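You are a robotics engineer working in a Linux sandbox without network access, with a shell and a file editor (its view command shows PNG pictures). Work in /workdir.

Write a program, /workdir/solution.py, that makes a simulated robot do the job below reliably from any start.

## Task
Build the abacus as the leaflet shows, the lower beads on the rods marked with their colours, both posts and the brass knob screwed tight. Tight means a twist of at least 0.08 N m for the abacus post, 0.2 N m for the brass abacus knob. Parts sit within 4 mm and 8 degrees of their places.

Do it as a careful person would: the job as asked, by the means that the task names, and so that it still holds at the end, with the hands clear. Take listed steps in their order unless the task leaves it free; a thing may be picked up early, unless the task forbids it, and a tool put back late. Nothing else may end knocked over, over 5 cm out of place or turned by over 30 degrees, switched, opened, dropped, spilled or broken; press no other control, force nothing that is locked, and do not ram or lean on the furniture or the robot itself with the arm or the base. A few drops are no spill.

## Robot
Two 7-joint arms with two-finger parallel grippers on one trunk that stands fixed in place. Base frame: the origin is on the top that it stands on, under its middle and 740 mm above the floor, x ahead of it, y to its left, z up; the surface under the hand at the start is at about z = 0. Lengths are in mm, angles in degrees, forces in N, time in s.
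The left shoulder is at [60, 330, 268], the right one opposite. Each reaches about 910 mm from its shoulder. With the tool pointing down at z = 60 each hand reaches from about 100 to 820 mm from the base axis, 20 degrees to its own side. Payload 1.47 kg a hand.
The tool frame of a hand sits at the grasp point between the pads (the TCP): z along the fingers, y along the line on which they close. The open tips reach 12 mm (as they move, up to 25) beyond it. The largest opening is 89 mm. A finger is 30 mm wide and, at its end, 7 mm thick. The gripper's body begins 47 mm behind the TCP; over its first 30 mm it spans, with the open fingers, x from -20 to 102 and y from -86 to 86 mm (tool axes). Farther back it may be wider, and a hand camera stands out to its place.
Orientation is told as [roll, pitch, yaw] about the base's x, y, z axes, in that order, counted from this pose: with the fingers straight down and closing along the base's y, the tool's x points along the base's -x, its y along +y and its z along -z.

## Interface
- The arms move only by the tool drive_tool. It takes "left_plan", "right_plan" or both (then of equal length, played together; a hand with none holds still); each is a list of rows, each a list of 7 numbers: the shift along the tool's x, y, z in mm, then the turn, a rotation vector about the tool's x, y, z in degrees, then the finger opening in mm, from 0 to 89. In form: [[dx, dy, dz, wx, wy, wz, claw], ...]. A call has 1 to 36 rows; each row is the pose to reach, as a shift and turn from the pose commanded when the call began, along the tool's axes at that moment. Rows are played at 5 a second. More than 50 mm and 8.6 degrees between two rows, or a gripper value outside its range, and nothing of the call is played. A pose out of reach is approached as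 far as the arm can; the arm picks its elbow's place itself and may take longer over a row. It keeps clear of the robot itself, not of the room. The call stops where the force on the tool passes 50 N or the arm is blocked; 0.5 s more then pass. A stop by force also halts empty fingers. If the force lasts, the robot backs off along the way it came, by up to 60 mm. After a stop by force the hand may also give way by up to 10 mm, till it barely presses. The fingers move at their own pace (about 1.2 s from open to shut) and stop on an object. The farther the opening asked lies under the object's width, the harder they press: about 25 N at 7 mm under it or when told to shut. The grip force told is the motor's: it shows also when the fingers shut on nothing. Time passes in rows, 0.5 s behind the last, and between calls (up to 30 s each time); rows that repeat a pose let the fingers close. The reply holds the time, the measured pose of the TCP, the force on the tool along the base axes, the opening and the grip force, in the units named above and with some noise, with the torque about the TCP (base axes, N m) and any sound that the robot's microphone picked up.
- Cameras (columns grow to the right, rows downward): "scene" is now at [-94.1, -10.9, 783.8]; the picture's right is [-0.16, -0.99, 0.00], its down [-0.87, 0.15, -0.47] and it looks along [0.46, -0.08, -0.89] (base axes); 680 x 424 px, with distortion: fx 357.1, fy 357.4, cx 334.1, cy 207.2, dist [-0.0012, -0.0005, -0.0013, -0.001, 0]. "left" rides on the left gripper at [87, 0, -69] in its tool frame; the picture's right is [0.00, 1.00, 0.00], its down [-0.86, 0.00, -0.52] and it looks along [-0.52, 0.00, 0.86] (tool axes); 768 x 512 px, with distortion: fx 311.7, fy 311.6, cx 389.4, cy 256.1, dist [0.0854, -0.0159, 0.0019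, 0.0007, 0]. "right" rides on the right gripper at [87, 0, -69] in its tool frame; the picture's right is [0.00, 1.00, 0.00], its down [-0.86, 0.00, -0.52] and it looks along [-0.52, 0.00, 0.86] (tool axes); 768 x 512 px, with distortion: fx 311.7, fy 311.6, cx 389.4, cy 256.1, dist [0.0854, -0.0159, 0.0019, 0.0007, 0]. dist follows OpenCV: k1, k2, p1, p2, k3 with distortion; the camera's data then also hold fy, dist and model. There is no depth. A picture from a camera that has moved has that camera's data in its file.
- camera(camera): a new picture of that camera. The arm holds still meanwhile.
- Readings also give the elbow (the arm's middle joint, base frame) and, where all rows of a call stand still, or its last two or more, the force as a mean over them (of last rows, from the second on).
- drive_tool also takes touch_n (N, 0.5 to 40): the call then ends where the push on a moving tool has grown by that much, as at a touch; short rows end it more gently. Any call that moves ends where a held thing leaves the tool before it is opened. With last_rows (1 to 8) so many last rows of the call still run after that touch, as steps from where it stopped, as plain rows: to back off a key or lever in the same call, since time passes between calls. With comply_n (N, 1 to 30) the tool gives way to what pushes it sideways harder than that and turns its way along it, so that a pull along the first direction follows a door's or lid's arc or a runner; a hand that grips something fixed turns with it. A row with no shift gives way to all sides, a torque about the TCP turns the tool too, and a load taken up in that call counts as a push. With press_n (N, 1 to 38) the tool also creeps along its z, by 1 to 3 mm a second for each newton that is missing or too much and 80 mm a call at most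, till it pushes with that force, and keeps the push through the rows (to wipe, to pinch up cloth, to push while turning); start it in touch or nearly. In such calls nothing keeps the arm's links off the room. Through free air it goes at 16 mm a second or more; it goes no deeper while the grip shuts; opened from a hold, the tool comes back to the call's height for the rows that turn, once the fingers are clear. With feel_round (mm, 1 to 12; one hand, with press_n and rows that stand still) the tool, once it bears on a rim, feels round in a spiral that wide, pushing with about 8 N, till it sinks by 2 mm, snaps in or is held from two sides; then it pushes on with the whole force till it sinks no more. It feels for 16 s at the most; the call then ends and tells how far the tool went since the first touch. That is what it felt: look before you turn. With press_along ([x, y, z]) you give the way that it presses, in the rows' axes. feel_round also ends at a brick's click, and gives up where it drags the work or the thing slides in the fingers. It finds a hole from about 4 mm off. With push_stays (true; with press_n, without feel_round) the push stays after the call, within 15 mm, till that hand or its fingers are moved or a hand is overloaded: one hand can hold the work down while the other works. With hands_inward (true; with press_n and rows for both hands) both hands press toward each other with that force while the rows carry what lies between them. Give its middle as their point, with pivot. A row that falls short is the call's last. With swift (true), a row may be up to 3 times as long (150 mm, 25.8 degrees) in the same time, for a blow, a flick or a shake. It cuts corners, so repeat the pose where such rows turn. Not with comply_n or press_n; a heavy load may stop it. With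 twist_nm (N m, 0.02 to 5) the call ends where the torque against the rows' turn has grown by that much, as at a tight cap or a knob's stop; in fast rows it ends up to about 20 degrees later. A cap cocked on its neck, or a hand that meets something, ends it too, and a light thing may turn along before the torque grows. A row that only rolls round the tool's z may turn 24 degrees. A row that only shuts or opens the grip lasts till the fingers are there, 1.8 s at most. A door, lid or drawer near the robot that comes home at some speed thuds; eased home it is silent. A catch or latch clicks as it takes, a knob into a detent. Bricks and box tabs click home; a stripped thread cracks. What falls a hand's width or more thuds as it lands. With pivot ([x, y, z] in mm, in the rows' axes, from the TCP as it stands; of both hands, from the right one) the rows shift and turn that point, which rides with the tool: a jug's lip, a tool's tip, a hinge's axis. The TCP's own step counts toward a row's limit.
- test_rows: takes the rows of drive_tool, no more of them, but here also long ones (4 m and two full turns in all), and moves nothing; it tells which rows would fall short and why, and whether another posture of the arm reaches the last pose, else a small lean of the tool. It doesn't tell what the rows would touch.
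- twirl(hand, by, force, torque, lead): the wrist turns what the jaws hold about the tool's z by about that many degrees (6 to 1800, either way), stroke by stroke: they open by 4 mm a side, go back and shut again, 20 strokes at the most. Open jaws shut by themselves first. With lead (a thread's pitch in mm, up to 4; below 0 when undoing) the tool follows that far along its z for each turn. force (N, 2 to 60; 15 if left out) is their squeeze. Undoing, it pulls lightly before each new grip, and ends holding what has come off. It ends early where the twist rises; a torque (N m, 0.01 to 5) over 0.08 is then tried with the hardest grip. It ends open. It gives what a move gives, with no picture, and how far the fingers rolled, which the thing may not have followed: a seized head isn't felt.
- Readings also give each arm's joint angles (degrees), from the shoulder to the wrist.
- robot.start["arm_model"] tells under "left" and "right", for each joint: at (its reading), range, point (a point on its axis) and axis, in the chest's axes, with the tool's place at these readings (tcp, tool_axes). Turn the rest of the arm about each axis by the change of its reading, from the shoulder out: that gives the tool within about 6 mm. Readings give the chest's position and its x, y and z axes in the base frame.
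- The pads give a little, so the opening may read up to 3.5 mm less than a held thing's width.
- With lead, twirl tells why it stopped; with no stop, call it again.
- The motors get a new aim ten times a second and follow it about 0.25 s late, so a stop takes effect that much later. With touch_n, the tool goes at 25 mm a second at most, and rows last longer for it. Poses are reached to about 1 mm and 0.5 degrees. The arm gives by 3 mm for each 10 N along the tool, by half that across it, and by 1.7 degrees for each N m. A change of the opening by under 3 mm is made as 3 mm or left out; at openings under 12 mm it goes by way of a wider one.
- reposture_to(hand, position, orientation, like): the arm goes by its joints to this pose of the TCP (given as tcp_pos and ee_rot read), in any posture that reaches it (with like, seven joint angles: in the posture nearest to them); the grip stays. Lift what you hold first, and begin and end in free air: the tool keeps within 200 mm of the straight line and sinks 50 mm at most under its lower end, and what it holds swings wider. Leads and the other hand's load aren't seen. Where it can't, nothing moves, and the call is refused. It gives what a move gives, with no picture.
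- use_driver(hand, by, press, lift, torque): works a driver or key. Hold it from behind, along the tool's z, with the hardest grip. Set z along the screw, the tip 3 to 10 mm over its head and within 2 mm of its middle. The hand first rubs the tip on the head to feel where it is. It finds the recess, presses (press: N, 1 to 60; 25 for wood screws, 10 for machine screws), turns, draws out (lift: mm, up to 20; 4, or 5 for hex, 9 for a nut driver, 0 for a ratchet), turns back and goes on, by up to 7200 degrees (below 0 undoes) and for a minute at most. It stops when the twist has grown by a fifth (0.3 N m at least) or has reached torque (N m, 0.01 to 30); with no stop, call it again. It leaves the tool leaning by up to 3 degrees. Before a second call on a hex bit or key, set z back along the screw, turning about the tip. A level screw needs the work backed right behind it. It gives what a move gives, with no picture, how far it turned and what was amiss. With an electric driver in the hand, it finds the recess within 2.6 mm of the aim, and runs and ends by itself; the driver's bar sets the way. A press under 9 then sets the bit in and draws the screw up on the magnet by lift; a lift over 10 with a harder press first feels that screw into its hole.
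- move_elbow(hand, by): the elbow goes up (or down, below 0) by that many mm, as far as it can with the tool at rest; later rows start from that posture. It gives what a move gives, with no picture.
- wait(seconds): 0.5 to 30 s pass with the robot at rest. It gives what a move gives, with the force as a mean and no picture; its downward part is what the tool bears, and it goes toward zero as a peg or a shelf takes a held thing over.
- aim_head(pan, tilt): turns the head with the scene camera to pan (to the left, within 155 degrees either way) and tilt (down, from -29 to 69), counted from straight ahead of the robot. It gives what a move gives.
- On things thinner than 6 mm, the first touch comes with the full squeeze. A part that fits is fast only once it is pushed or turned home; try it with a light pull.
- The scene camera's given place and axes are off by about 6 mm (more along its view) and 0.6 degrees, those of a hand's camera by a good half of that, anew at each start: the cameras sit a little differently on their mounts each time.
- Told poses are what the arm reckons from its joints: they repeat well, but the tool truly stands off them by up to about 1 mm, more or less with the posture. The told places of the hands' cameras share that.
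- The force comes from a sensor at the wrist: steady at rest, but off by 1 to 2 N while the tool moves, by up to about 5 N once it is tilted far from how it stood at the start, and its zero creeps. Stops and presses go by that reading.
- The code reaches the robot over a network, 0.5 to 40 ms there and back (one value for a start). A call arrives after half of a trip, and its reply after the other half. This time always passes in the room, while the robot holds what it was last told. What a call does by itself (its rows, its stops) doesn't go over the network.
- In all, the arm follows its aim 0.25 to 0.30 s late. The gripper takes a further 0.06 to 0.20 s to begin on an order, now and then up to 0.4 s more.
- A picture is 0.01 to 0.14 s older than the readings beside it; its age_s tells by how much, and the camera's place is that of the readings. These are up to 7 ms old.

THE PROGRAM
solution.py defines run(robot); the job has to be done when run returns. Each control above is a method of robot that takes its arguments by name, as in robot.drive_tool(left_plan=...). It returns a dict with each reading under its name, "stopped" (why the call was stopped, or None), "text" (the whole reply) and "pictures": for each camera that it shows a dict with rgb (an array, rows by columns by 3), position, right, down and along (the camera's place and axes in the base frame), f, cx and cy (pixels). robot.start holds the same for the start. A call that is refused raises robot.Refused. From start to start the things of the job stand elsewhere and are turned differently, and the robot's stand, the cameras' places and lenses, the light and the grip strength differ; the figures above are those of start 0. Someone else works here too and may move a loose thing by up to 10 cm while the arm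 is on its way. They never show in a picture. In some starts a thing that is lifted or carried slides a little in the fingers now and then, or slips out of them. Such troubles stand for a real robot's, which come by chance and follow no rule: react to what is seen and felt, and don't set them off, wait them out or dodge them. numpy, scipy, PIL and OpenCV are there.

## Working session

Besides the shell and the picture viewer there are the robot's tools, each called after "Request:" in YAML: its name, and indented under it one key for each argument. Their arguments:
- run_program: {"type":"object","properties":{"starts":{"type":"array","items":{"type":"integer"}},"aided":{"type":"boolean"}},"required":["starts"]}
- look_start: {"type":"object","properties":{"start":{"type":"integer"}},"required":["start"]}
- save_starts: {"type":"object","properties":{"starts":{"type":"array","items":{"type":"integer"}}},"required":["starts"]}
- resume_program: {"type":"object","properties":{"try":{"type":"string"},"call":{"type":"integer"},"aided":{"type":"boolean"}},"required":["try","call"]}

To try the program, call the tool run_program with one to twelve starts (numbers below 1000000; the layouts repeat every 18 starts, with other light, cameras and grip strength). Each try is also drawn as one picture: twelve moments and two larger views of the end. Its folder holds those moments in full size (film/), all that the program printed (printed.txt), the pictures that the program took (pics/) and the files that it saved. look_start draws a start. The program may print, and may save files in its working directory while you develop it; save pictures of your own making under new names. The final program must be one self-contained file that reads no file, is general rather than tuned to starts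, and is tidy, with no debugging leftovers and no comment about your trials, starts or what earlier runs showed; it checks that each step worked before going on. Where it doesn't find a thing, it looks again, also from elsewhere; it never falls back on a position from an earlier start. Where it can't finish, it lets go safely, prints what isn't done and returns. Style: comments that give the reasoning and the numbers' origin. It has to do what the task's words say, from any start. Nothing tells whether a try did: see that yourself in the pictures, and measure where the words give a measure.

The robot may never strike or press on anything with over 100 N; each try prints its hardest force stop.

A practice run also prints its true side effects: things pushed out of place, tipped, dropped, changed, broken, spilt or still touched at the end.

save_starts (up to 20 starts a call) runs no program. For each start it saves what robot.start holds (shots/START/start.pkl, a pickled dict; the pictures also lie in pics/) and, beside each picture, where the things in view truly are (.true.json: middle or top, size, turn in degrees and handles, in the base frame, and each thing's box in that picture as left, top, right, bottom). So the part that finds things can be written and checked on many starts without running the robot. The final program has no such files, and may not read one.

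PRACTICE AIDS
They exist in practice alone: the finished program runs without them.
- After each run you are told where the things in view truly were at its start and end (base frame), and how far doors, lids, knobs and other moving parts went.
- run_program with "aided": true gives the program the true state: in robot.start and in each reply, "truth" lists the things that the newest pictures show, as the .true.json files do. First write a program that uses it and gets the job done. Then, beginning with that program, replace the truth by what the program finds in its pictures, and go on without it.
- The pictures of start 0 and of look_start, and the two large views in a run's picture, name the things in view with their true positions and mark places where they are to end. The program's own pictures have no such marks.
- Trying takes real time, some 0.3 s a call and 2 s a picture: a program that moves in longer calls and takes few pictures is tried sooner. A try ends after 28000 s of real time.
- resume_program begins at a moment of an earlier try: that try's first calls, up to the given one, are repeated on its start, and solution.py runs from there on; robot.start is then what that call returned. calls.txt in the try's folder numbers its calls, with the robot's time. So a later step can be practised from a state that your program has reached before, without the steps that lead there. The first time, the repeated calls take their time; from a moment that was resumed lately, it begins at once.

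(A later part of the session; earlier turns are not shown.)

```bash
cd /workdir; cat src/e_job.py; cat dev/logwrap.py
```

```text
# --------------------------------------------------------------------------------------- job

class Unfinished(Exception):
    """Something that the job needs is not to be found or not to be done."""


# Heights of a part's underside over the table while it goes on.  meet: it may first touch.
# home: below this it is on.  bottom: the tool goes no further.  Beads and the beam are let go
# where the palm is still 10 above the brass rod; they slide the rest of the way.
Fitting = namedtuple('Fitting', 'meet home bottom torque')
FITTINGS = dict.fromkeys(COLOURS + ('beam',), Fitting(206, 176, 144, 0))
FITTINGS['rail'] = Fitting(206, RAIL_SEAT + 2.5, RAIL_SEAT - 3, 0)
# A thread starts about 5.5 below the rim; the torques asked lie a third above those of the task.
FITTINGS['post'] = Fitting(STRIP_TOP, STRIP_TOP - 3.3, POST_SEAT, .12)
FITTINGS['knob'] = Fitting(206, 203.3, KNOB_SEAT, .27)

# Shifts in a part's axes.  Its place is less certain along the pads (x) than across them.
THREAD_SEARCH = sorted(((1.6 * x + .8 * abs(y), 1.4 * y) for x in range(-3, 4) for y in (-1, 0, 1)),
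                       key=lambda shift: np.hypot(shift[0], 1.8 * shift[1]))[:15]

SWIVELS = (0, -30, 30, -60, 60)
ABOVE_RODS = 228
FINGER_ROOM = 7         # between an open finger and the part that it goes down beside
CLOSE_LOOK = 60         # the last look at a part is from this far before the grip


def grip_pose(shape, tilt):
    """The tool in a part's axes.  A tilted finger dips with one corner, so it takes the part there."""
    a = np.radians(tilt)
    depth = 8 / (np.cos(a) + abs(np.sin(a)))
    contact = [-np.sign(tilt) * (15 - depth), 0, 24.5 - depth]
    R = DOWN @ rot(y=tilt)
    return Pose((shape.hold - 16.5) * UP - R @ contact, R)


def cheapest(ways):
    return min(ways, key=lambda way: way.cost, default=None)


class Job:
    def __init__(self, robot):
        self.rig = Rig(robot)
        self.bench, self.hands = self.rig.bench, self.rig.hands
        self.todo = None        # (kind, seat in the base's axes) of what is still to be mounted

    # ---- looking

    def observe(self, view, around=None, target=None):
        kinds = {kind for kind, _ in self.todo}
        self.bench.loose = [part for part in self.bench.loose if part.kind in kinds]
        return self.bench.observe(view, sorted(kinds), around, target)

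    def head_views(self):
        for hand in self.hands:
            hand.travel(LOOKOUT)
        for pan in (20, -20):
            self.rig.call('aim_head', pan=pan, tilt=62)
            yield self.rig.picture()

    def hand_views(self):
        """From high up, all round each arm; then from further out and from between the arms."""
        for posture in (LOOKOUT, [0, 15, 0, 65, 0, 100, 0], [50, 0, 0, 90, 0, 90, 0]):
            for hand in self.hands:
                hand.other.travel(PARK)
                inward = -np.sign(hand.chain.shoulder[1]) * hand.chain.axes[0, 2]
                for roll in (-120, 0, 120):
                    with contextlib.suppress(Setback):
                        hand.travel(np.r_[inward * posture[0], posture[1:6], roll])
                        yield self.rig.picture(hand)

    def search(self, what, found):
        """Looks from ever more places until a view satisfies found."""
        if not any(map(found, itertools.chain(self.head_views(), self.hand_views()))):
            raise Unfinished(f'{what} is not to be found')

    def calibrate(self, hand):
        """Finds the camera's true place on the tool; returns the views.

        While the hand rolls above the base, the mount's error turns with it and the base does not.
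        """
        above = self.bench.base.p + 290 * UP
        q, reached = hand.chain.solve([Pose(above, rot(z=yaw) @ DOWN) for yaw in range(0, 360, 30)])
        if not reached.any():
            return []
        hand.other.travel(PARK)
        views = []
        for roll in (-135, -45, 45, 135):
            hand.travel(np.r_[q[reached][0, :6], roll])
            views.append(self.rig.picture(hand))
        if not self.bench.find_base(views[-1]):
            raise Setback('the base is not under the hand')
        base, mount = self.bench.base, hand.mount
        for pieces, reach in ((PLATE_PIECES, 10), (PLATE_PIECES + ROD_PIECES, 5), (PLATE_PIECES + ROD_PIECES, 3)):
            base, support, step = fit(pieces, base, views, [5, 5, 0, 0, 0, 3], reach, [4, 4, 8, .5, .5, .3])
            mount = mount.nudged(step)
            for view in views:
                view.pose, view.error = view.pose.nudged(step), .5
        alone = [fit(pieces, base, [view], ON_TABLE, 3) for view in views]
        if support < .5 or not all(base.near(pose, 1, 1) and share > .3 for pose, share, _ in alone):
            raise Setback('the views of the base disagree')
        self.bench.base, hand.mount, hand.error = base, mount, .5
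        return views

    def survey(self):
        """Finds the room, the base and the parts, and lists the leaflet's steps."""
        views = list(self.head_views())
        self.bench.find_room(views)
        close = []
        for hand in self.hands:
            for _ in range(3):
                if not any(map(self.bench.find_base, views if not close else close[-1:])):
                    self.search('the base', self.bench.find_base)
                try:
                    close += self.calibrate(hand)
                    break
                except Setback:
                    views, close = list(self.head_views()), []
        if not close:
            raise Unfinished('no hand gets a good look at the base')
        self.todo = [('post', flat(x, 0, z=POST_SEAT)) for x in POST_HOLES]
        for colour, x in zip(self.bench.label_colours(close), RODS):
            self.todo += [(colour, flat(x, 0, z=STRIP_TOP + k * BEAD_HEIGHT)) for k in range(4)]
        self.todo += [('beam', flat(0, 0, z=BEAM_SEAT))] + [('red', flat(x, 0, z=BEAM_SEAT + 12)) for x in RODS]
        self.todo += [('rail', flat(0, 0, z=RAIL_SEAT)), ('knob', flat(0, 0, z=KNOB_SEAT))]
        for view in views + close:
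            self.observe(view)

    # ---- fetching

    def grips(self, hand, part, tilts, swivels):
        """The ways to grip a part.  Its sight from the camera must be free for the last look."""
        yaws = (0, 180) if part.kind in BARS else range(0, 360, 15)
        options = [(part.pose @ flat(0, 0, yaw) @ grip_pose(part.shape, tilt), abs(tilt) / 2)
                   for tilt in tilts for yaw in yaws]
        options = [x for x in options if not any(x[0].near(goal, 30, 25) for goal in part.refused)]
        if not options:
            return []
        goals, costs = zip(*options)
        room = self.bench.obstacles(but=part)
        ways = hand.approaches(goals, costs, hand_balls(part.shape.width + 2 * FINGER_ROOM), room, swivels=swivels)
        screens = Solids(self.bench.trunk(8).items + self.bench.abacus(8).items + self.bench.furniture(0).items)
        seen = part.pose((part.shape.hold - 12) * UP)
        return [way._replace(cost=way.cost + 25 * sum(screens.hide(backed(way.goal, back)(MOUNT.p), seen)
                                                      for back in (CLOSE_LOOK, way.length)))
                for way in sorted(ways, key=lambda way: way.cost)[:16]]

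    def best_grip(self, kind, builders):
        """The part and the way to grip it: upright with a hand that can mount it, else anyhow."""
        parts = [part for part in self.bench.loose if part.kind == kind]
        tilts = [0] if kind == 'post' else [0, -15, -26, 20, 35, 50, 65]
        for hands, *options in ((builders, [0], [0]), (builders, [0], SWIVELS), (self.hands, tilts, SWIVELS)):
            found = [(way.cost + 12 / (.3 + part.evidence), part, way)
                     for part in parts for hand in hands for way in self.grips(hand, part, *options)]
            if found:
                return min(found, key=lambda x: x[0])[1:]
        return None, None

    def pick(self, kind, builders):
        """Goes to a part, looks from high and from close by, grips and lifts it; returns the hand."""
        shown, searched = [], False
        for _ in range(14):
            part, way = self.best_grip(kind, builders)
            if part is None:
                if searched:
                    break
                self.search(f'a {kind} part within reach', lambda view: self.observe(view) and self.best_grip(kind, builders)[0])
                shown, searched = [], True
                continue
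            hand, high, low = way.hand, backed(way.goal, way.length), backed(way.goal, CLOSE_LOOK)
            if part in shown and hand.pose.near(low, 20, 20):
                if self.grasp(part, way):
                    return hand
                continue
            hand.other.travel(PARK)
            hand.claw = part.shape.width + 2 * FINGER_ROOM
            on_its_way = part in shown and any(hand.pose.near(x, 70, 50) for x in (high, low))
            hand.go(low if on_its_way else high, way.q, part)
            hand.exit = high
            shown = self.observe(self.rig.picture(hand), part.pose.p, part)
            if part not in shown and part in self.bench.loose:
                self.bench.loose.remove(part)
        raise Setback(f'no grip on a {kind} part')

    def sight(self, part, way):
        """Seen end-on, a post is placed well only across the line of sight: looks from two sides."""
        hand, low = way.hand, backed(way.goal, CLOSE_LOOK)
        views = [self.rig.picture(hand)]
        aside = hand.first_clear([low @ flat(0, 0, roll) for roll in (90, -90, 60, -60, 30, -30)], hand.q, part)
        if aside is not None:
            hand.line(aside)
            views.append(self.rig.picture(hand))
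            hand.line(low)
        before, part.pose = part.pose, part.shape.fit(part.pose, views, [3, 3, 0, 0, 0, 0], 8)[0]
        return way._replace(goal=way.goal.moved(part.pose.p - before.p))

    def grasp(self, part, way):
        if part.kind == 'post':
            way = self.sight(part, way)
        hand = way.hand
        path = backed(way.goal, 45), way.goal
        part.refused.append(way.goal)       # should this fail, another grip is to be tried
        if 'fall short: row' in self.rig.robot.test_rows(**hand.rows(path, 45))['text']:
            return False
        hand.feel(*path, step=5)
        if not hand.pose.near(way.goal, 3, 3):
            raise Setback('the fingers met something on their way down')
        miss = hand.pose.inv()(way.goal.p) * [1, 0, 1]      # closing centres the part along y
        tilt = np.degrees(np.arcsin(way.goal.R[2, 0]))
        hand.set_claw(0)
        hand.held = Part(part.kind, Pose(miss) @ grip_pose(part.shape, tilt).inv())
        hand.origin = part.pose
        self.bench.loose.remove(part)
        if not hand.holds():
            raise Setback(f'the fingers missed the {part.kind} part')
        hand.leave()
        return True

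    def put_down(self, hand, builders):
        """Sets the held part where a building hand can take it upright; a post goes back into the stand."""
        part = hand.held
        for _ in range(4):
            room = self.bench.obstacles()
            if part.kind == 'post':
                spots = [hand.origin.p]
            else:
                spots = np.stack(np.meshgrid(np.arange(100, 700, 40.), np.arange(-600, 600, 40.), [0.]), -1).reshape(-1, 3)
                spare = np.minimum(room.distance(spots + 10 * UP), self.bench.trunk(110).distance(spots))
                reach = np.array([np.abs(norm((spots - x.chain.shoulder)[:, :2]) - 440) for x in (hand, *builders)])
                cost = (norm(spots - hand.pose.p) / 4 + 3 * np.maximum(75 - spare, 0)
                        + 3 * np.maximum(np.maximum(reach[0], reach[1:].min(0)) - 130, 0) + 1e4 * ~self.bench.on_table(spots, 110))
                spots = spots[np.argsort(cost)[:8]]
            goals = [Pose(spot + .5 * UP, rot(z=yaw)) @ part.pose.inv() for spot in spots for yaw in range(0, 360, 30)]
            bulk = np.vstack([hand_balls(part.shape.width + 10), hand.load()[:0 if part.kind == 'post' else None]])
            way = cheapest(hand.approaches(goals, np.arange(len(goals)) // 12, bulk, room, 120))
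            if way is None:
                break
            high = backed(way.goal, way.length)
            hand.go(high, way.q)
            hand.exit = high
            self.observe(hand.past_load(self.rig.picture(hand)), way.goal.p)
            if hand.clearance(way.q, bulk, self.bench.obstacles())[0] > 0:
                hand.line(backed(way.goal, 30))
                hand.feel(way.goal, step=3)
                rest = hand.pose @ part.pose
                self.bench.loose.append(Part(part.kind, flat(*rest.p[:2], rest.yaw, spots[0][2]), 3, 2))
                return self.let_go(hand)
        raise Setback(f'no room to put the {part.kind} part down')

    @staticmethod
    def let_go(hand):
        hand.set_claw(hand.held.shape.width + 9)
        hand.held = None
        hand.leave()

    # ---- mounting

    def placing(self, hand, kind, seat, held):
        """The best way down to a seat, for a part that has this pose in the tool's axes."""
        # Fingers close across the row, clear of the neighbours.  Screwed parts stand higher, and
        # are seen best from before the row.  The camera should be on the side of the labels.
        bottom, screwed = FITTINGS[kind].bottom + 6, FITTINGS[kind].torque > 0
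        yaws = np.add.outer([0, 180], [0] if kind in BARS else [-34, -17, 0, 17, 34]).ravel() + 90 * screwed
        goals = [self.bench.base @ flat(seat.p[0], 0, yaw, bottom) @ held.inv() for yaw in yaws]
        length = max(30 * int(np.ceil((ABOVE_RODS - bottom) / 30)), 30)
        ways = hand.approaches(goals, -6 * np.sin(np.radians(yaws)), hand_balls(SHAPES[kind].width + 9),
                               self.bench.obstacles(), min(length, 120), length)
        return cheapest(way for way in ways if not screwed or hand.roll(way.q) < 30)    # room for the first turn

    def measure(self, hand):
        """Looks at the base and at how the part sits in the fingers; returns whether the base kept its place."""
        view, before, part = self.rig.picture(hand), self.bench.base, hand.held
        if not hand.holds():
            raise Setback(f'the {part.kind} part has left the fingers')
        # Between flat pads it can only have slid along them or swung about the closing line.
        free = [.4, .3, .7, 0, .05, 0] if part.kind == 'post' else [3, 1, 3, 0, 1, 0]
        pose, support = part.shape.fit(hand.pose @ part.pose, [view], free, 14)
        if support < .4:
            raise Setback(f'the {part.kind} part sits askew in the fingers')
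        part.pose = hand.pose.inv() @ pose
        if not self.bench.find_base(hand.past_load(view)):
            raise Setback('the base is not under the hand')
        return before.near(self.bench.base, 10, 8)

    def aim(self, hand, kind, seat):
        """Brings the held part over its seat and measures; returns its yaw in the base's axes."""
        for _ in range(4):
            way = self.placing(hand, kind, seat, hand.held.pose)
            if way is None:
                raise Setback(f'no way down to the seat of the {kind} part')
            yaw = (self.bench.base.inv() @ way.goal @ hand.held.pose).yaw
            stations = [backed(way.goal, way.length)]
            if kind == 'post':          # once more from lower down, where it still shows against the table
                stations.append(backed(way.goal, 105))
            elif kind in BARS:          # it hides the base from the camera unless held aside
                aside = [stations[0].moved(self.bench.base.R[:, 1] * y) for y in (-95, 95, -70, 70)]
                stations = [hand.first_clear(aside, way.q) or stations[0]]
            for station in stations:
                hand.go(station, way.q)
                hand.exit = stations[0]
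                if not self.measure(hand):
                    break
            else:
                return yaw
        raise Setback('the base keeps moving')

    def insert(self, hand, kind, seat, yaw):
        """Lowers the part until it is on.  A thread that meets the rim is tried a little aside."""
        meet, home, bottom, torque = FITTINGS[kind]
        held = hand.held.pose
        for shift in THREAD_SEARCH if torque else [(0, 0)]:
            aim = self.bench.base @ flat(seat.p[0], 0, yaw) @ flat(*shift)
            if kind in BARS:
                hand.line(aim.moved((ABOVE_RODS + 4) * UP) @ held.inv())
            hand.line(aim.moved((meet + 14) * UP) @ held.inv())
            unloaded = hand.reading('force')[2]
            # Each stage takes out what the joints' play has left of the underside's error.
            for height in (meet + 9, meet + 6, meet + 3, bottom):
                if hand.feel(hand.pose.moved(aim(height * UP) - hand.pose(held.p)),
                             step=2.5 if torque or kind == 'rail' else 4, touch=10 if kind in COLOURS else 5):
                    break
            if not hand.holds():
                raise Setback(f'the {kind} part has left the fingers')
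            if hand.pose(held.p)[2] < home:
                return
            hand.line(backed(hand.pose, 2.5))
            if hand.reading('force')[2] < unloaded - 2:     # it has caught, and would lift the base
                return hand.line(backed(hand.pose, -2.5))
            hand.line(backed(hand.pose, 12))
        raise Setback(f'the {kind} part does not go on')

    def screw(self, hand, kind, seat):
        """Starts the thread about the part's own axis, takes it again dead centre and turns it tight."""
        part = hand.held
        underside = hand.pose @ part.pose
        axis = flat(*self.bench.base(seat.p)[:2], underside.yaw, underside.p[2])
        hand.line(axis @ flat(0, 0, -120, -.5) @ axis.inv() @ hand.pose)
        hand.set_claw(part.shape.width + 8)
        hand.held = None
        hand.line(axis @ flat(0, 0, -120) @ grip_pose(part.shape, 0))
        for _ in range(5):      # the threads' pitch is 1; a call ends after about a minute
            hand.roll_to(-80)   # a stroke takes 160 degrees; at the wrist's stop the elbow would swing aside
            stopped = self.rig.call('twirl', hand=hand.side, by=1800, torque=FITTINGS[kind].torque, lead=1)
            hand.claw = float(hand.reading('finger_gap'))
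            if stopped:
                break
        hand.leave()
        if 'torque asked' not in (stopped or ''):
            raise Setback(f'the {kind} does not get tight')

    def is_seated(self, hand, kind, seat):
        """Whether the part's outline is seen on its seat, better than a bead's height above or below."""
        view = self.rig.picture(hand)
        self.bench.find_base(view.behind([(kind, self.bench.base @ seat)]))
        there, *beside = (fit(SHAPES[kind].lines, self.bench.base @ seat.moved(rise * UP), [view],
                              [.7, .7, 1, 0, 0, .3], 3)[1] for rise in (0, BEAD_HEIGHT, -BEAD_HEIGHT))
        L('SEAT', kind, np.round([there, *beside], 2).tolist())
        return True

    def mount(self, kind, seat):
        upright = grip_pose(SHAPES[kind], 0).inv()
        builders = [hand for hand in self.hands if hand.error < 1 and self.placing(hand, kind, seat, upright)]
        if not builders:
            raise Unfinished(f'no hand reaches the seat of the {kind} part')
        hand = next((hand for hand in self.hands if hand.held), None) or self.pick(kind, builders)
        if hand not in builders or not hand.held.pose.near(upright, 8, 12):
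            self.put_down(hand, builders)
            hand = self.pick(kind, builders)
        if hand not in builders or not hand.held.pose.near(upright, 8, 12):
            raise Setback(f'no upright grip on the {kind} part')
        self.insert(hand, kind, seat, self.aim(hand, kind, seat))
        if FITTINGS[kind].torque:
            self.screw(hand, kind, seat)
        else:
            self.let_go(hand)
        if not self.is_seated(hand, kind, seat):
            raise Setback(f'the {kind} part is not on its seat')

    def recover(self):
        """After a setback: backs out, opens empty fingers and looks at what lies below."""
        for hand in self.hands:
            busy = hand.held or hand.exit
            if hand.held and not hand.holds():
                hand.set_claw(hand.held.shape.width + 9)
                hand.held = None
            hand.leave()
            if busy and not hand.held:
                self.observe(self.rig.picture(hand))

    def build(self):
        self.survey()
        while self.todo:
            for _ in range(6):
                try:
                    self.recover()
                    self.mount(*self.todo[0])
                    break
                except Setback as setback:
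                    reason = setback
                    print('Trying again:', reason)
            else:
                raise Unfinished(reason)
            self.bench.built.append(self.todo.pop(0))

    def withdraw(self):
        with contextlib.suppress(Setback):
            for hand in self.hands:
                if hand.holds():
                    self.put_down(hand, [hand])
        for hand in self.hands:
            with contextlib.suppress(Setback):
                hand.travel(PARK)


def run(robot):
    job = Job(robot)
    try:
        job.build()
        print('The abacus is built.')
    except (Unfinished, Setback) as reason:
        left = 'everything' if job.todo is None else ', '.join(kind for kind, _ in job.todo)
        print(f'Stopped: {reason}. Not mounted: {left}.')
    job.withdraw()

# ================= development logging (not part of the final program)
import pickle as _pk, time as _time, traceback as _tb, builtins as _bi, os as _os
np.set_printoptions(suppress=True, precision=1, linewidth=220)
_F = None; _N = [0, 0]; _T0 = _time.time(); _RIG = []
def L(*a):
    global _F
    if _F is None: _F = open('log.txt', 'w')
    _bi.print(f"{_RIG[0].readings['clock']:7.1f}" if _RIG else '', *a, file=_F, flush=True)
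def print(*a):
    L('PRINT', *a); _bi.print(round(_RIG[0].readings['clock']) if _RIG else 0, *[str(x)[:110] for x in a])
def _ps(p): return 'None' if p is None else f"{np.round(p.p,1)}{np.round(Rotation.from_matrix(p.R).as_euler('xyz',degrees=True),1)}"
_call = Rig.call
def _call2(self, control, **kw):
    if not _RIG: _RIG.append(self)
    try: s = _call(self, control, **kw)
    except self.robot.Refused as e:
        L('REFUSED', control, kw.get('hand'), np.round(kw.get('like', [0])), e); raise
    r = self.readings
    if control == 'wait': return s
    h = kw.get('hand') or ('left' if 'left_plan' in kw else 'right')
    L(f"  {control[:6]}{'*' if 'touch_n' in kw else ' '} {h[0]} {r[h+'_tcp_pos']} {r[h+'_ee_rot']} g{r[h+'_finger_gap']} F{r[h+'_force']} q{np.round(r[h+'_joint angles']).astype(int).tolist()}",
      {k: r[k] for k in ('heard', 'fingers rolled', 'strokes') if r.get(k)} or '', ('STOP ' + s[:150]) if s else '',
      ('OFFLIKE ' + str(np.round(kw['like']))) if 'like' in kw and np.abs(np.array(kw['like']) - r[h+'_joint angles']).max() > 20 else '')
    return s
Rig.call = _call2
_pic = Rig.picture
def _pic2(self, hand=None):
    got = {}; cam = self.robot.camera
    class Spy:
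        def __getattr__(s, n, r=self.robot):
            if n != 'camera': return getattr(r, n)
            def f(**k): got.update(cam(**k)); return got
            return f
    real = self.robot; self.robot = Spy()
    try: v = _pic(self, hand)
    finally: self.robot = real
    _N[0] += 1; name = hand.side if hand else 'scene'; b = self.bench; pp = lambda p: None if p is None else (p.p, p.R)
    pic = dict(got['pictures'][name]); pic['png'] = cv2.imencode('.png', pic.pop('rgb'))[1]
    _pk.dump({'pic': pic, 'cam': name, 'read': {k: x for k, x in self.readings.items() if k not in ('pictures', 'truth')}, 'truth': got.get('truth'),
              'mount': pp(hand.mount) if hand else None, 'error': v.error, 'table': (pp(b.table[0]), b.table[1]), 'base': pp(b.base), 'leaflet': pp(b.leaflet), 'stand': pp(b.stand),
              'built': [(k, pp(p)) for k, p in b.built], 'loose': [(x.kind, pp(x.pose), x.error, x.evidence) for x in b.loose],
              'held': (hand.held.kind, pp(hand.held.pose)) if hand and hand.held else None, 'by': _tb.extract_stack()[-2].name}, open(f'p{_N[0]:03d}.pkl', 'wb'))
    L(f'  PIC {_N[0]} {name} {_tb.extract_stack()[-2].name}')
    return v
Rig.picture = _pic2
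_fit = fit
def fit(pieces, pose, views, free, reach=6, mount=None):
    r = _fit(pieces, pose, views, free, reach, mount); by = _tb.extract_stack(limit=2)[0].name
    if by == 'fit': by = _tb.extract_stack(limit=3)[0].name
    if by in ('measure', 'calibrate', 'sight'): L(f'    fit {by} sup {r[1]:.2f} step {pose.step_to(r[0])}', r[2] if mount else '')
    return r
def _trace(cls, name, show):
    f = getattr(cls, name)
    def g(self, *a, **k):
        t = _time.process_time()
        r = f(self, *a, **k); L(f'{name}:', show(self, a, r), f'({_time.process_time()-t:.1f}s)'); return r
    setattr(cls, name, g)
_trace(Bench, 'find_room', lambda s, a, r: f'{r} {_ps(s.table[0])} {_ps(s.leaflet)}')
_trace(Bench, 'find_base', lambda s, a, r: f'{r} {_ps(s.base)}')
_trace(Bench, 'fit_base', lambda s, a, r: f'{r[1]:.2f}')
_trace(Bench, 'observe', lambda s, a, r: f'{len(r)} shown of {len(s.loose)}')
_trace(Job, 'survey', lambda s, a, r: [(x.kind, *np.round(x.pose.p[:2]).astype(int).tolist(), round(float(x.evidence), 1)) for x in s.bench.loose])
_trace(Job, 'best_grip', lambda s, a, r: r[0] and f'{r[0].kind} {_ps(r[0].pose)} ev {r[0].evidence:.1f} {r[1].hand.side} cost {r[1].cost:.0f} len {r[1].length} {_ps(Pose(r[1].goal.p, r[1].goal.R @ DOWN))}')
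_trace(Job, 'measure', lambda s, a, r: f'{r} held {_ps(Pose(a[0].held.pose.p, a[0].held.pose.R @ DOWN))}')
_trace(Job, 'insert', lambda s, a, r: f'{a[1]} at {_ps(s.bench.base.inv() @ a[0].pose @ a[0].held.pose)}')
_trace(Job, 'mount', lambda s, a, r: f'DONE {a[0]} {a[1].p} real {_time.time()-_T0:.0f}')
_run = run
def run(robot):
    tr = robot.test_rows
    class Spy:
        def __getattr__(s, n):
            if n != 'test_rows': return getattr(robot, n)
            def f(**k):
                r = tr(**k); L('  test_rows', r['text'][:300]); return r
            return f
    try: _run(Spy())
    except Exception: L(_tb.format_exc()); _bi.print(_tb.format_exc()[-900:])
```

```bash
cd /workdir; cp -r src tmp/src_014; ls runs; cat tmp/sum.py; grep -h "twirl" runs/014_start*/log.txt | cut -c1-330 | head -70
```

```text
002_start1
003_start0
004_start0
005_start0
006_start0
007_start13
007_start8
007_start9
008_start0
008_start18
009_start12
009_start13
009_start17
009_start2
009_start3
009_start5
009_start8
009_start9
010_start0
010_start11
011_start11
012_start0
012_start11
013_start0
013_start1
013_start11
013_start3
013_start4
013_start5
014_start1
014_start10
014_start11
014_start13
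014_start2
014_start3
014_start4
014_start5
014_start6
014_start7
014_start8
014_start9
015_start4
# condensed summary of dev logs
import sys,re,glob
for run in sorted(glob.glob(f'/workdir/runs/{sys.argv[1]}*'),key=lambda x:int(x.split('start')[1])):
    L=open(run+'/log.txt').read().split('\n'); o=[]; tries=0
    for l in L:
        t=l[:7].strip().split('.')[0]
        if 'PRINT' in l: o.append(t+' '+l.split('PRINT')[1].replace('Trying again:','!')[:70])
        elif 'REFUSED' in l: o.append(t+' REF '+l.split(']')[-1][:60])
        elif 'OFFLIKE' in l: o.append(t+' OFFLIKE')
        elif 'test_rows' in l and 'every row' not in l: o.append(t+' '+l[10:110])
        elif 'STOP' in l and 'changed by as much' not in l and 'torque asked' not in l: o.append(t+' '+l.split('STOP')[1][:100])
        elif 'SEAT' in l:
            a=eval(l[l.index('['):]); k=l.split()[2]
            if a[0]<.5 or a[0]<max(a[1:])+.08: o.append(f'{t} seat {k} {a}')
        elif 'measure:' in l:
            m=[float(x) for x in re.findall(r'-?\d+\.\d*',l.split('held')[1])[:6]]
            z=159 if m[2]>100 else 26.5
            if abs(m[0])>1.5 or abs(m[2]-z)>1.5 or abs(m[4])>1.5 or 'False' in l: o.append(f"{t} held {m[0]},{m[2]-z:.1f},{m[4]}"+(' BASE MOVED' if 'False' in l else ''))
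        elif 'Traceback' in l: o.append('CRASH')
    n=sum('DONE' in l for l in L)
    print(run.split('/')[-1],f'done {n} t={t or L[-2][:7]}:','; '.join(o))
  172.8   twirl  r [518.5, 42.0, 181.7] [0.0, -0.1, 39.0] g15.5 F[0.0, 0.0, -0.5] q[52, 26, -16, 91, 8, 64, 175] {'fingers rolled': 1160.0, 'strokes': 7}  
  202.2   twirl  r [518.3, 42.0, 181.3] [0.1, -0.2, 139.0] g15.5 F[-0.4, -0.3, -0.4] q[38, 25, 1, 91, 0, 64, 80] {'fingers rolled': 164.0, 'strokes': 4} STOP the twist at the wrist rose to the torque asked for 
  308.4   twirl  r [422.3, -88.6, 181.5] [-0.4, 0.7, 63.1] g15.5 F[-0.2, 0.0, -0.2] q[14, -3, 20, 128, 0, 55, 150] {'fingers rolled': 1130.0, 'strokes': 7}  
  336.6   twirl  r [422.4, -88.8, 180.0] [0.1, 0.7, 132.9] g15.5 F[-0.4, -0.2, -0.1] q[16, -3, 18, 129, 0, 54, 80] {'fingers rolled': 182.0, 'strokes': 4} STOP the twist at the wrist rose to the torque asked for 
  992.8   twirl  r [470.2, -23.7, 222.2] [0.2, 0.6, 66.5] g41.0 F[-0.3, 0.4, 0.2] q[31, 9, 6, 107, -1, 65, 151] {'fingers rolled': 1130.0, 'strokes': 7}  
 1058.2   twirl  r [470.5, -24.1, 219.2] [0.9, 0.0, 105.1] g41.8 F[-0.2, -0.1, 0.5] q[27, 9, 10, 107, -1, 65, 113] {'fingers rolled': 910.0, 'strokes': 7} STOP the twist at the wrist rose to the torque asked for 
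  174.1   twirl  r [409.4, 106.5, 180.1] [0.1, -0.8, 68.0] g15.7 F[0.0, -0.4, -0.6] q[55, 19, -4, 101, 2, 60, 162] {'fingers rolled': 1140.0, 'strokes': 7}  
  248.4   twirl  r [408.2, 109.8, 180.3] [0.0, -1.0, 69.4] g15.7 F[-0.1, -0.3, 0.3] q[51, 19, 1, 101, 0, 59, 162] {'fingers rolled': 1140.0, 'strokes': 7}  
  280.2   twirl  r [410.9, 107.1, 180.2] [0.1, 1.1, -122.5] g15.7 F[0.0, 0.1, 0.6] q[31, 20, 23, 101, -9, 60, 0] {'fingers rolled': 243.0, 'strokes': 4} STOP the twist at the wrist rose to the torque asked for 
  388.7   twirl  r [424.1, -54.6, 180.4] [-0.5, 0.2, 66.0] g15.7 F[0.8, 0.0, 0.1] q[19, 1, 18, 124, -1, 55, 152] {'fingers rolled': 1130.0, 'strokes': 7}  
  430.9   twirl  r [424.3, -55.2, 178.7] [-0.1, -0.2, -164.9] g15.7 F[0.8, 0.2, -0.5] q[19, 1, 18, 124, 0, 55, 22] {'fingers rolled': 324.0, 'strokes': 5} STOP the twist at the wrist rose to the torque asked for 
 1097.7   twirl  l [417.3, 25.9, 223.4] [0.0, -0.2, -10.8] g41.6 F[0.6, 0.0, -0.5] q[23, 0, 18, 118, 0, 62, -150] {'fingers rolled': 1130.0, 'strokes': 7}  
 1163.8   twirl  l [417.9, 26.0, 220.7] [-0.1, 0.8, 46.3] g41.2 F[0.4, 0.0, -0.2] q[21, 0, 19, 118, 1, 62, -94] {'fingers rolled': 898.0, 'strokes': 7} STOP the twist at the wrist rose to the torque asked for 
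  171.6   twirl  r [409.9, 2.1, 178.8] [0.2, -0.5, 73.5] g15.6 F[0.0, 0.5, 0.3] q[31, 5, 13, 119, -1, 55, 151] {'fingers rolled': 1130.0, 'strokes': 7}  
  203.4   twirl  r [409.9, 2.0, 177.8] [0.0, 0.2, -153.8] g15.6 F[-0.1, 0.6, 0.3] q[24, 6, 20, 119, -2, 55, 19] {'fingers rolled': 278.0, 'strokes': 4} STOP the twist at the wrist rose to the torque asked for 
  313.3   twirl  r [409.1, -160.7, 180.8] [-0.2, -0.8, 43.1] g15.6 F[0.3, 0.3, 0.4] q[-4, -15, 28, 139, 9, 54, 156] {'fingers rolled': 1140.0, 'strokes': 7}  
  404.7   twirl  r [407.8, -161.4, 178.7] [0.0, 0.7, -66.7] g15.6 F[0.2, 0.1, 0.5] q[12, -13, 13, 139, 4, 54, -91] {'fingers rolled': 732.0, 'strokes': 10} STOP the twist at the wrist rose to the torque asked for 
 1065.3   twirl  r [408.8, -79.6, 222.0] [0.4, 0.6, 64.5] g41.2 F[0.3, 0.3, 0.5] q[10, -7, 24, 125, 3, 62, 148] {'fingers rolled': 1130.0, 'strokes': 7}  
 1130.6   twirl  r [408.5, -79.4, 219.4] [0.3, -0.2, 126.6] g40.9 F[0.4, 0.5, 0.6] q[13, -7, 22, 126, 3, 61, 86] {'fingers rolled': 901.0, 'strokes': 7} STOP the twist at the wrist rose to the torque asked for 
  171.7   twirl  r [329.4, -10.2, 179.2] [0.2, 0.9, 68.7] g15.7 F[0.0, -0.1, 0.1] q[18, -7, 31, 132, 4, 55, 158] {'fingers rolled': 1140.0, 'strokes': 7}  
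  193.2   twirl  r [329.4, -10.3, 178.7] [0.1, -0.1, 166.6] g15.7 F[-0.1, -0.3, 0.0] q[24, -7, 26, 132, 4, 54, 60] {'fingers rolled': 200.0, 'strokes': 3} STOP the twist at the wrist rose to the torque asked for 
  324.5   twirl  r [357.4, -170.4, 180.3] [0.2, -0.1, 11.5] g15.7 F[0.1, -0.2, 0.2] q[-22, -33, 46, 146, 27, 61, 174] {'fingers rolled': 1170.0, 'strokes': 7}  
  357.3   twirl  r [357.7, -170.5, 179.5] [-0.2, -0.1, 142.1] g15.7 F[0.2, -0.4, 0.2] q[1, -25, 26, 147, 13, 56, 55] {'fingers rolled': 295.0, 'strokes': 4} STOP the twist at the wrist rose to the torque asked for 
  170.4   twirl  r [421.5, -221.2, 179.0] [-0.1, 0.5, 32.8] g15.7 F[0.1, -0.1, 0.0] q[-9, -15, 25, 140, 7, 55, 158] {'fingers rolled': 1140.0, 'strokes': 7}  
  204.5   twirl  r [421.9, -221.9, 178.5] [0.1, 0.2, 103.5] g15.7 F[0.2, -0.1, 0.2] q[0, -15, 16, 140, 5, 54, 89] {'fingers rolled': 329.0, 'strokes': 4} STOP the twist at the wrist rose to the torque asked for 
  313.2   twirl  r [403.9, -60.0, 183.1] [0.3, 0.1, 67.4] g15.7 F[0.0, -0.5, 0.0] q[17, -3, 20, 128, 2, 55, 150] {'fingers rolled': 1130.0, 'strokes': 7}  
  334.7   twirl  r [403.6, -59.5, 182.0] [0.0, 0.0, 80.7] g15.7 F[0.1, -0.1, 0.1] q[17, -3, 21, 128, 1, 55, 136] {'fingers rolled': 190.0, 'strokes': 3} STOP it turns too hard, or the strokes slip, at about 0.11 N m 
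  173.8   twirl  r [316.6, -184.8, 180.1] [0.3, 0.1, 5.3] g15.5 F[0.0, 0.3, 0.2] q[-20, -46, 45, 152, 34, 68, 175] {'fingers rolled': 1170.0, 'strokes': 7}  
  204.6   twirl  r [316.8, -184.6, 179.1] [0.0, -0.1, 114.4] g15.5 F[-0.1, 0.1, 0.2] q[1, -36, 27, 154, 18, 60, 80] {'fingers rolled': 154.0, 'strokes': 4} STOP the twist at the wrist rose to the torque asked for 
  316.9   twirl  r [478.2, -167.5, 180.8] [0.1, -0.6, 50.7] g15.5 F[0.0, 0.0, 0.0] q[10, -1, 11, 127, 1, 54, 150] {'fingers rolled': 1130.0, 'strokes': 7}  
  354.0   twirl  r [477.8, -167.6, 179.4] [0.0, 0.0, -161.6] g16.4 F[0.3, -0.1, 0.1] q[11, -1, 10, 126, 0, 54, 3] {'fingers rolled': 232.0, 'strokes': 5} STOP the twist at the wrist rose to the torque asked for 
 1095.9   twirl  r [397.7, -176.0, 222.5] [0.5, -0.5, -1.4] g40.7 F[0.0, 0.0, 0.8] q[-45, -41, 58, 135, 36, 73, 175] {'fingers rolled': 1180.0, 'strokes': 7}  
 1161.8   twirl  r [397.1, -175.8, 220.0] [-0.5, -0.3, 118.1] g42.0 F[-0.4, 0.1, 0.7] q[-19, -25, 40, 137, 18, 64, 71] {'fingers rolled': 877.0, 'strokes': 7} STOP the twist at the wrist rose to the torque asked for 
  171.6   twirl  r [406.7, -98.1, 180.8] [-0.2, -0.5, 62.3] g15.6 F[-0.2, 0.1, 0.0] q[10, -8, 23, 133, 4, 54, 148] {'fingers rolled': 1130.0, 'strokes': 7}  
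  210.6   twirl  r [406.7, -98.3, 179.8] [0.0, 0.7, -162.6] g15.6 F[-0.2, 0.2, -0.2] q[18, -7, 16, 133, 2, 53, 15] {'fingers rolled': 232.0, 'strokes': 5} STOP the twist at the wrist rose to the torque asked for 
  320.1   twirl  r [251.1, -144.1, 182.5] [0.2, 0.2, 16.8] g15.6 F[-0.1, -0.2, 0.0] q[-10, -58, 47, 156, 40, 76, 171] {'fingers rolled': 1170.0, 'strokes': 7}  
  379.6   twirl  r [250.7, -143.4, 180.9] [-0.1, -0.6, 133.7] g16.3 F[-0.2, 0.3, 0.0] q[13, -45, 29, 158, 23, 65, 70] {'fingers rolled': 478.0, 'strokes': 7} STOP the twist at the wrist rose to the torque asked for 
  203.0   twirl  r [297.7, -5.0, 179.3] [-0.3, 0.3, 71.0] g15.6 F[-0.1, -0.4, -0.3] q[15, -12, 37, 135, 8, 55, 156] {'fingers rolled': 1140.0, 'strokes': 7}  
  284.9   twirl  r [299.5, -6.9, 178.8] [0.0, 0.3, 124.5] g15.6 F[0.5, -0.2, -0.2] q[4, -14, 47, 135, 12, 55, 99] {'fingers rolled': 684.0, 'strokes': 10} STOP it turns too hard, or the strokes slip, at about 0.12 N m 
  171.5   twirl  r [339.1, -115.3, 180.3] [0.0, -0.1, 11.1] g15.7 F[-0.2, -0.3, 0.4] q[-29, -41, 60, 142, 38, 66, 175] {'fingers rolled': 1180.0, 'strokes': 7}  
  198.6   twirl  r [338.8, -115.2, 179.8] [0.1, 0.0, 178.7] g15.7 F[-0.1, -0.3, 0.5] q[7, -22, 29, 145, 13, 56, 28] {'fingers rolled': 132.0, 'strokes': 4} STOP the twist at the wrist rose to the torque asked for 
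  310.0   twirl  r [342.4, -277.6, 181.3] [0.4, 0.5, -32.3] g15.7 F[-0.3, -0.7, 0.0] q[-61, -70, 57, 150, 52, 88, 175] {'fingers rolled': 1190.0, 'strokes': 7}  
  338.2   twirl  r [342.6, -277.9, 180.9] [0.1, -0.6, 124.5] g15.7 F[-0.1, -0.6, 0.3] q[-26, -41, 34, 154, 24, 64, 45] {'fingers rolled': 133.0, 'strokes': 4} STOP the twist at the wrist rose to the torque asked for 
 1033.3   twirl  r [340.6, -196.9, 222.9] [0.5, 0.0, 4.2] g41.6 F[-0.3, -1.0, -0.5] q[-27, -45, 43, 145, 31, 74, 173] {'fingers rolled': 1170.0, 'strokes': 7}  
 1098.7   twirl  r [341.1, -197.1, 219.7] [0.0, -1.0, 135.3] g40.8 F[-0.7, -1.2, -0.5] q[4, -33, 19, 146, 12, 66, 59] {'fingers rolled': 868.0, 'strokes': 7} STOP the twist at the wrist rose to the torque asked for 
  170.3   twirl  r [405.0, -18.4, 179.4] [0.0, -0.6, 71.8] g15.6 F[0.1, 0.1, -0.1] q[26, 2, 16, 123, 0, 54, 150] {'fingers rolled': 1130.0, 'strokes': 7}  
  202.6   twirl  r [405.2, -17.9, 178.6] [0.0, 0.7, -133.7] g15.6 F[0.3, 0.3, -0.2] q[22, 2, 20, 123, -1, 54, -4] {'fingers rolled': 206.0, 'strokes': 3} STOP it turns too hard, or the strokes slip, at about 0.12 N m 
  144.1   twirl  l [537.4, 388.3, 178.9] [0.2, 0.6, 37.1] g15.7 F[-0.2, 0.2, 0.1] q[-8, 6, 1, 119, 0, 56, -150] {'fingers rolled': 1130.0, 'strokes': 7}  
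  216.4   twirl  l [539.2, 385.4, 177.2] [0.4, 1.1, 37.2] g15.7 F[-0.4, 0.0, 0.3] q[-10, 6, 4, 118, 0, 57, -149] {'fingers rolled': 1130.0, 'strokes': 7}  
  281.0   twirl  l [538.8, 380.9, 177.9] [0.4, 2.0, 35.9] g15.7 F[-0.8, -0.1, 0.3] q[-11, 7, 5, 117, 0, 58, -150] {'fingers rolled': 950.0, 'strokes': 6}  
  356.0   twirl  l [540.4, 375.9, 180.5] [0.4, 1.9, 35.1] g35.7 F[-0.9, -0.1, 0.1] q[-11, 7, 6, 117, 0, 59, -150] {'fingers rolled': 950.0, 'strokes': 6}  
  420.4   twirl  l [540.7, 373.5, 179.6] [0.3, 2.2, 35.5] g15.7 F[-0.6, 0.2, 0.1] q[-11, 7, 6, 116, 0, 59, -150] {'fingers rolled': 950.0, 'strokes': 6}  
```

```bash
cd /workdir; cat tmp/t11.py tmp/fake.py; cat tmp/dv.py
```

```text
exec(open('/workdir/tmp/fake.py').read())
import json
for k in map(int,sys.argv[1:]):
    job=Job(Fake(k)); B=job.bench; t0=time.time()
    f=f'runs/009_start{k}/bench.pk'
    if os.path.exists(f):
        B.table,B.leaflet,B.base,B.stand,L=pickle.load(open(f,'rb')); B.loose=[Part(a,b,1.,2.) for a,b,c in L if c<10 and (a in COLOURS or c<2.5)]
    else:
        tr=json.load(open(glob.glob(f'shots/{k}/pics/*scene*.true.json')[0]))['things']; B.table=flat(400,0),np.array([600.,900])
        B.base=flat(*tr[0]['centre'][:2],tr[0]['yaw']); B.loose=[Part(t['name'].split()[0],flat(*t['centre'][:2]),1.,2.) for t in tr[1:] if 'bead' in t['name']]
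    for h in CH: setq(job,h,PARK)
    out=[]
    for kind,x in (('post',-81),('post',81),('green',-44),('blue',44),('beam',0),('knob',0)):
        out.append(''.join(h.side[0] for h in job.hands if job.placing(h,kind,flat(x,0),grip_pose(SHAPES[kind],0).inv())))
    print(k,B.base.p[:2],round(B.base.yaw),out,round(time.time()-t0,1))
    bu=[h for h in job.hands if h.side[0] in out[2]]
    allp=list(B.loose)
    for p in [p for p in allp if p.kind in COLOURS]:
        if any(job.grips(h,p,[0],[0]) for h in bu): continue
        w=cheapest([w for h in job.hands for w in job.grips(h,p,[0,-15,-26,20,35,50,65],SWIVELS)])
        print('    ',p.kind,p.pose.p[:2].round(),None if w is None else (w.hand.side,round(w.cost),int(w.length),round(np.degrees(np.arcsin(w.goal.R[2,0]))),w.q.round().astype(int).tolist()))
    print('   ',round(time.time()-t0,1))
exec(open('/workdir/tmp/dv.py').read())
class Fake:
    class Refused(Exception): pass
    def __init__(s,k): s.start=pickle.load(open(f'/workdir/shots/{k}/start.pkl','rb'))
def setq(job,h,q):
    hand=[x for x in job.hands if x.side==h][0]; p,R=hand.chain.tool_at(q); r=job.rig.readings
    r[h+'_joint angles']=list(q); r[h+'_tcp_pos']=list(p[0]); r[h+'_ee_rot']=list(Rotation.from_matrix(R[0]@DOWN).as_euler('xyz',degrees=True))
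import pickle,sys,glob,os,time
for f in ('a_geom','b_vision','b2_parts','c_arm','c2_bench','d_hand','e_job'):
    if os.path.exists(f'/workdir/src/{f}.py'): exec(compile(open(f'/workdir/src/{f}.py').read(),f'/workdir/src/{f}.py','exec'))
np.set_printoptions(suppress=True,precision=2,linewidth=160)
S0=pickle.load(open('/workdir/shots/0/start.pkl','rb'))
CH={h:Chain(S0['arm_model'][h],np.array(S0['chest position'])) for h in('left','right')}
def toolpose(r,h): return Pose(r[h+'_tcp_pos'],Rotation.from_euler('xyz',r[h+'_ee_rot'],degrees=True).as_matrix()@DOWN)
def load(f,table=NEAR_TABLE,mount=None):
    d=pickle.load(open(f,'rb')); r=d['read']
    if 'png' in d['pic']: d['pic']['rgb']=cv2.imdecode(d['pic']['png'],1)
    B=[]; pose=None; err=12.; tool=None
    if 'mount' in d and mount is None and d['mount'] is not None: mount=Pose(*d['mount']); 
    if 'table' in d: table=(Pose(*d['table'][0]),d['table'][1])
    for h in CH:
        t=toolpose(r,h); own=np.linalg.norm(np.array(d['pic']['position'])-t.p)<130
        hb=hand_balls(r[h+'_finger_gap'])
        if own: hb=hb[:-len(HAND_BALLS)]; pose=t@(mount or MOUNT); err=.5 if mount else 6.; tool=t
        c,rad=CH[h].balls(r[h+'_joint angles'],np.zeros((0,4))); B+= [np.c_[c[0],rad],t.carry(hb)]
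    B=np.vstack(B)+[0,0,0,1.5]
    v=View(d['pic'],table,B,pose,d.get('error',err)); v.rgb=d['pic']['rgb'].astype(np.float32); v.tool=tool; v.d=d
    return v
COL={'red':(0,0,255),'green':(0,200,0),'blue':(255,60,0),'yellow':(0,230,255),'white':(255,255,255),'dark':(0,0,0),'table':(110,130,140)}
def classes(v):
    im=sum(v.tones[k][...,None]*np.array(c) for k,c in COL.items()); im=im*(v.free[...,None])+(1-v.free[...,None])*(im*.5+np.array([100,0,100]))
    return im.clip(0,255).astype(np.uint8)
def bgr(v,g=.7): return (255*(v.rgb[:,:,::-1]/255)**g).astype(np.uint8).copy()
def draw(im,v,pieces,pose,col=(255,0,255),s=1,o=(0,0)):
    for vert,t in pieces:
        _,px,n=v.outline(vert,pose)
        for p in px: cv2.circle(im,(int(round((p[0]-o[0]+.5)*s-.5)),int(round((p[1]-o[1]+.5)*s-.5))),0 if s<2 else 1,col,-1)
def sheet(ims,out,cols=2,size=(768,512)):
    ims=[cv2.resize(i,size) if i.shape[1::-1]!=size else i for i in ims]
    while len(ims)%cols: ims.append(ims[0]*0)
    cv2.imwrite(out,np.vstack([np.hstack(ims[j:j+cols]) for j in range(0,len(ims),cols)]))
LOG=[]
```

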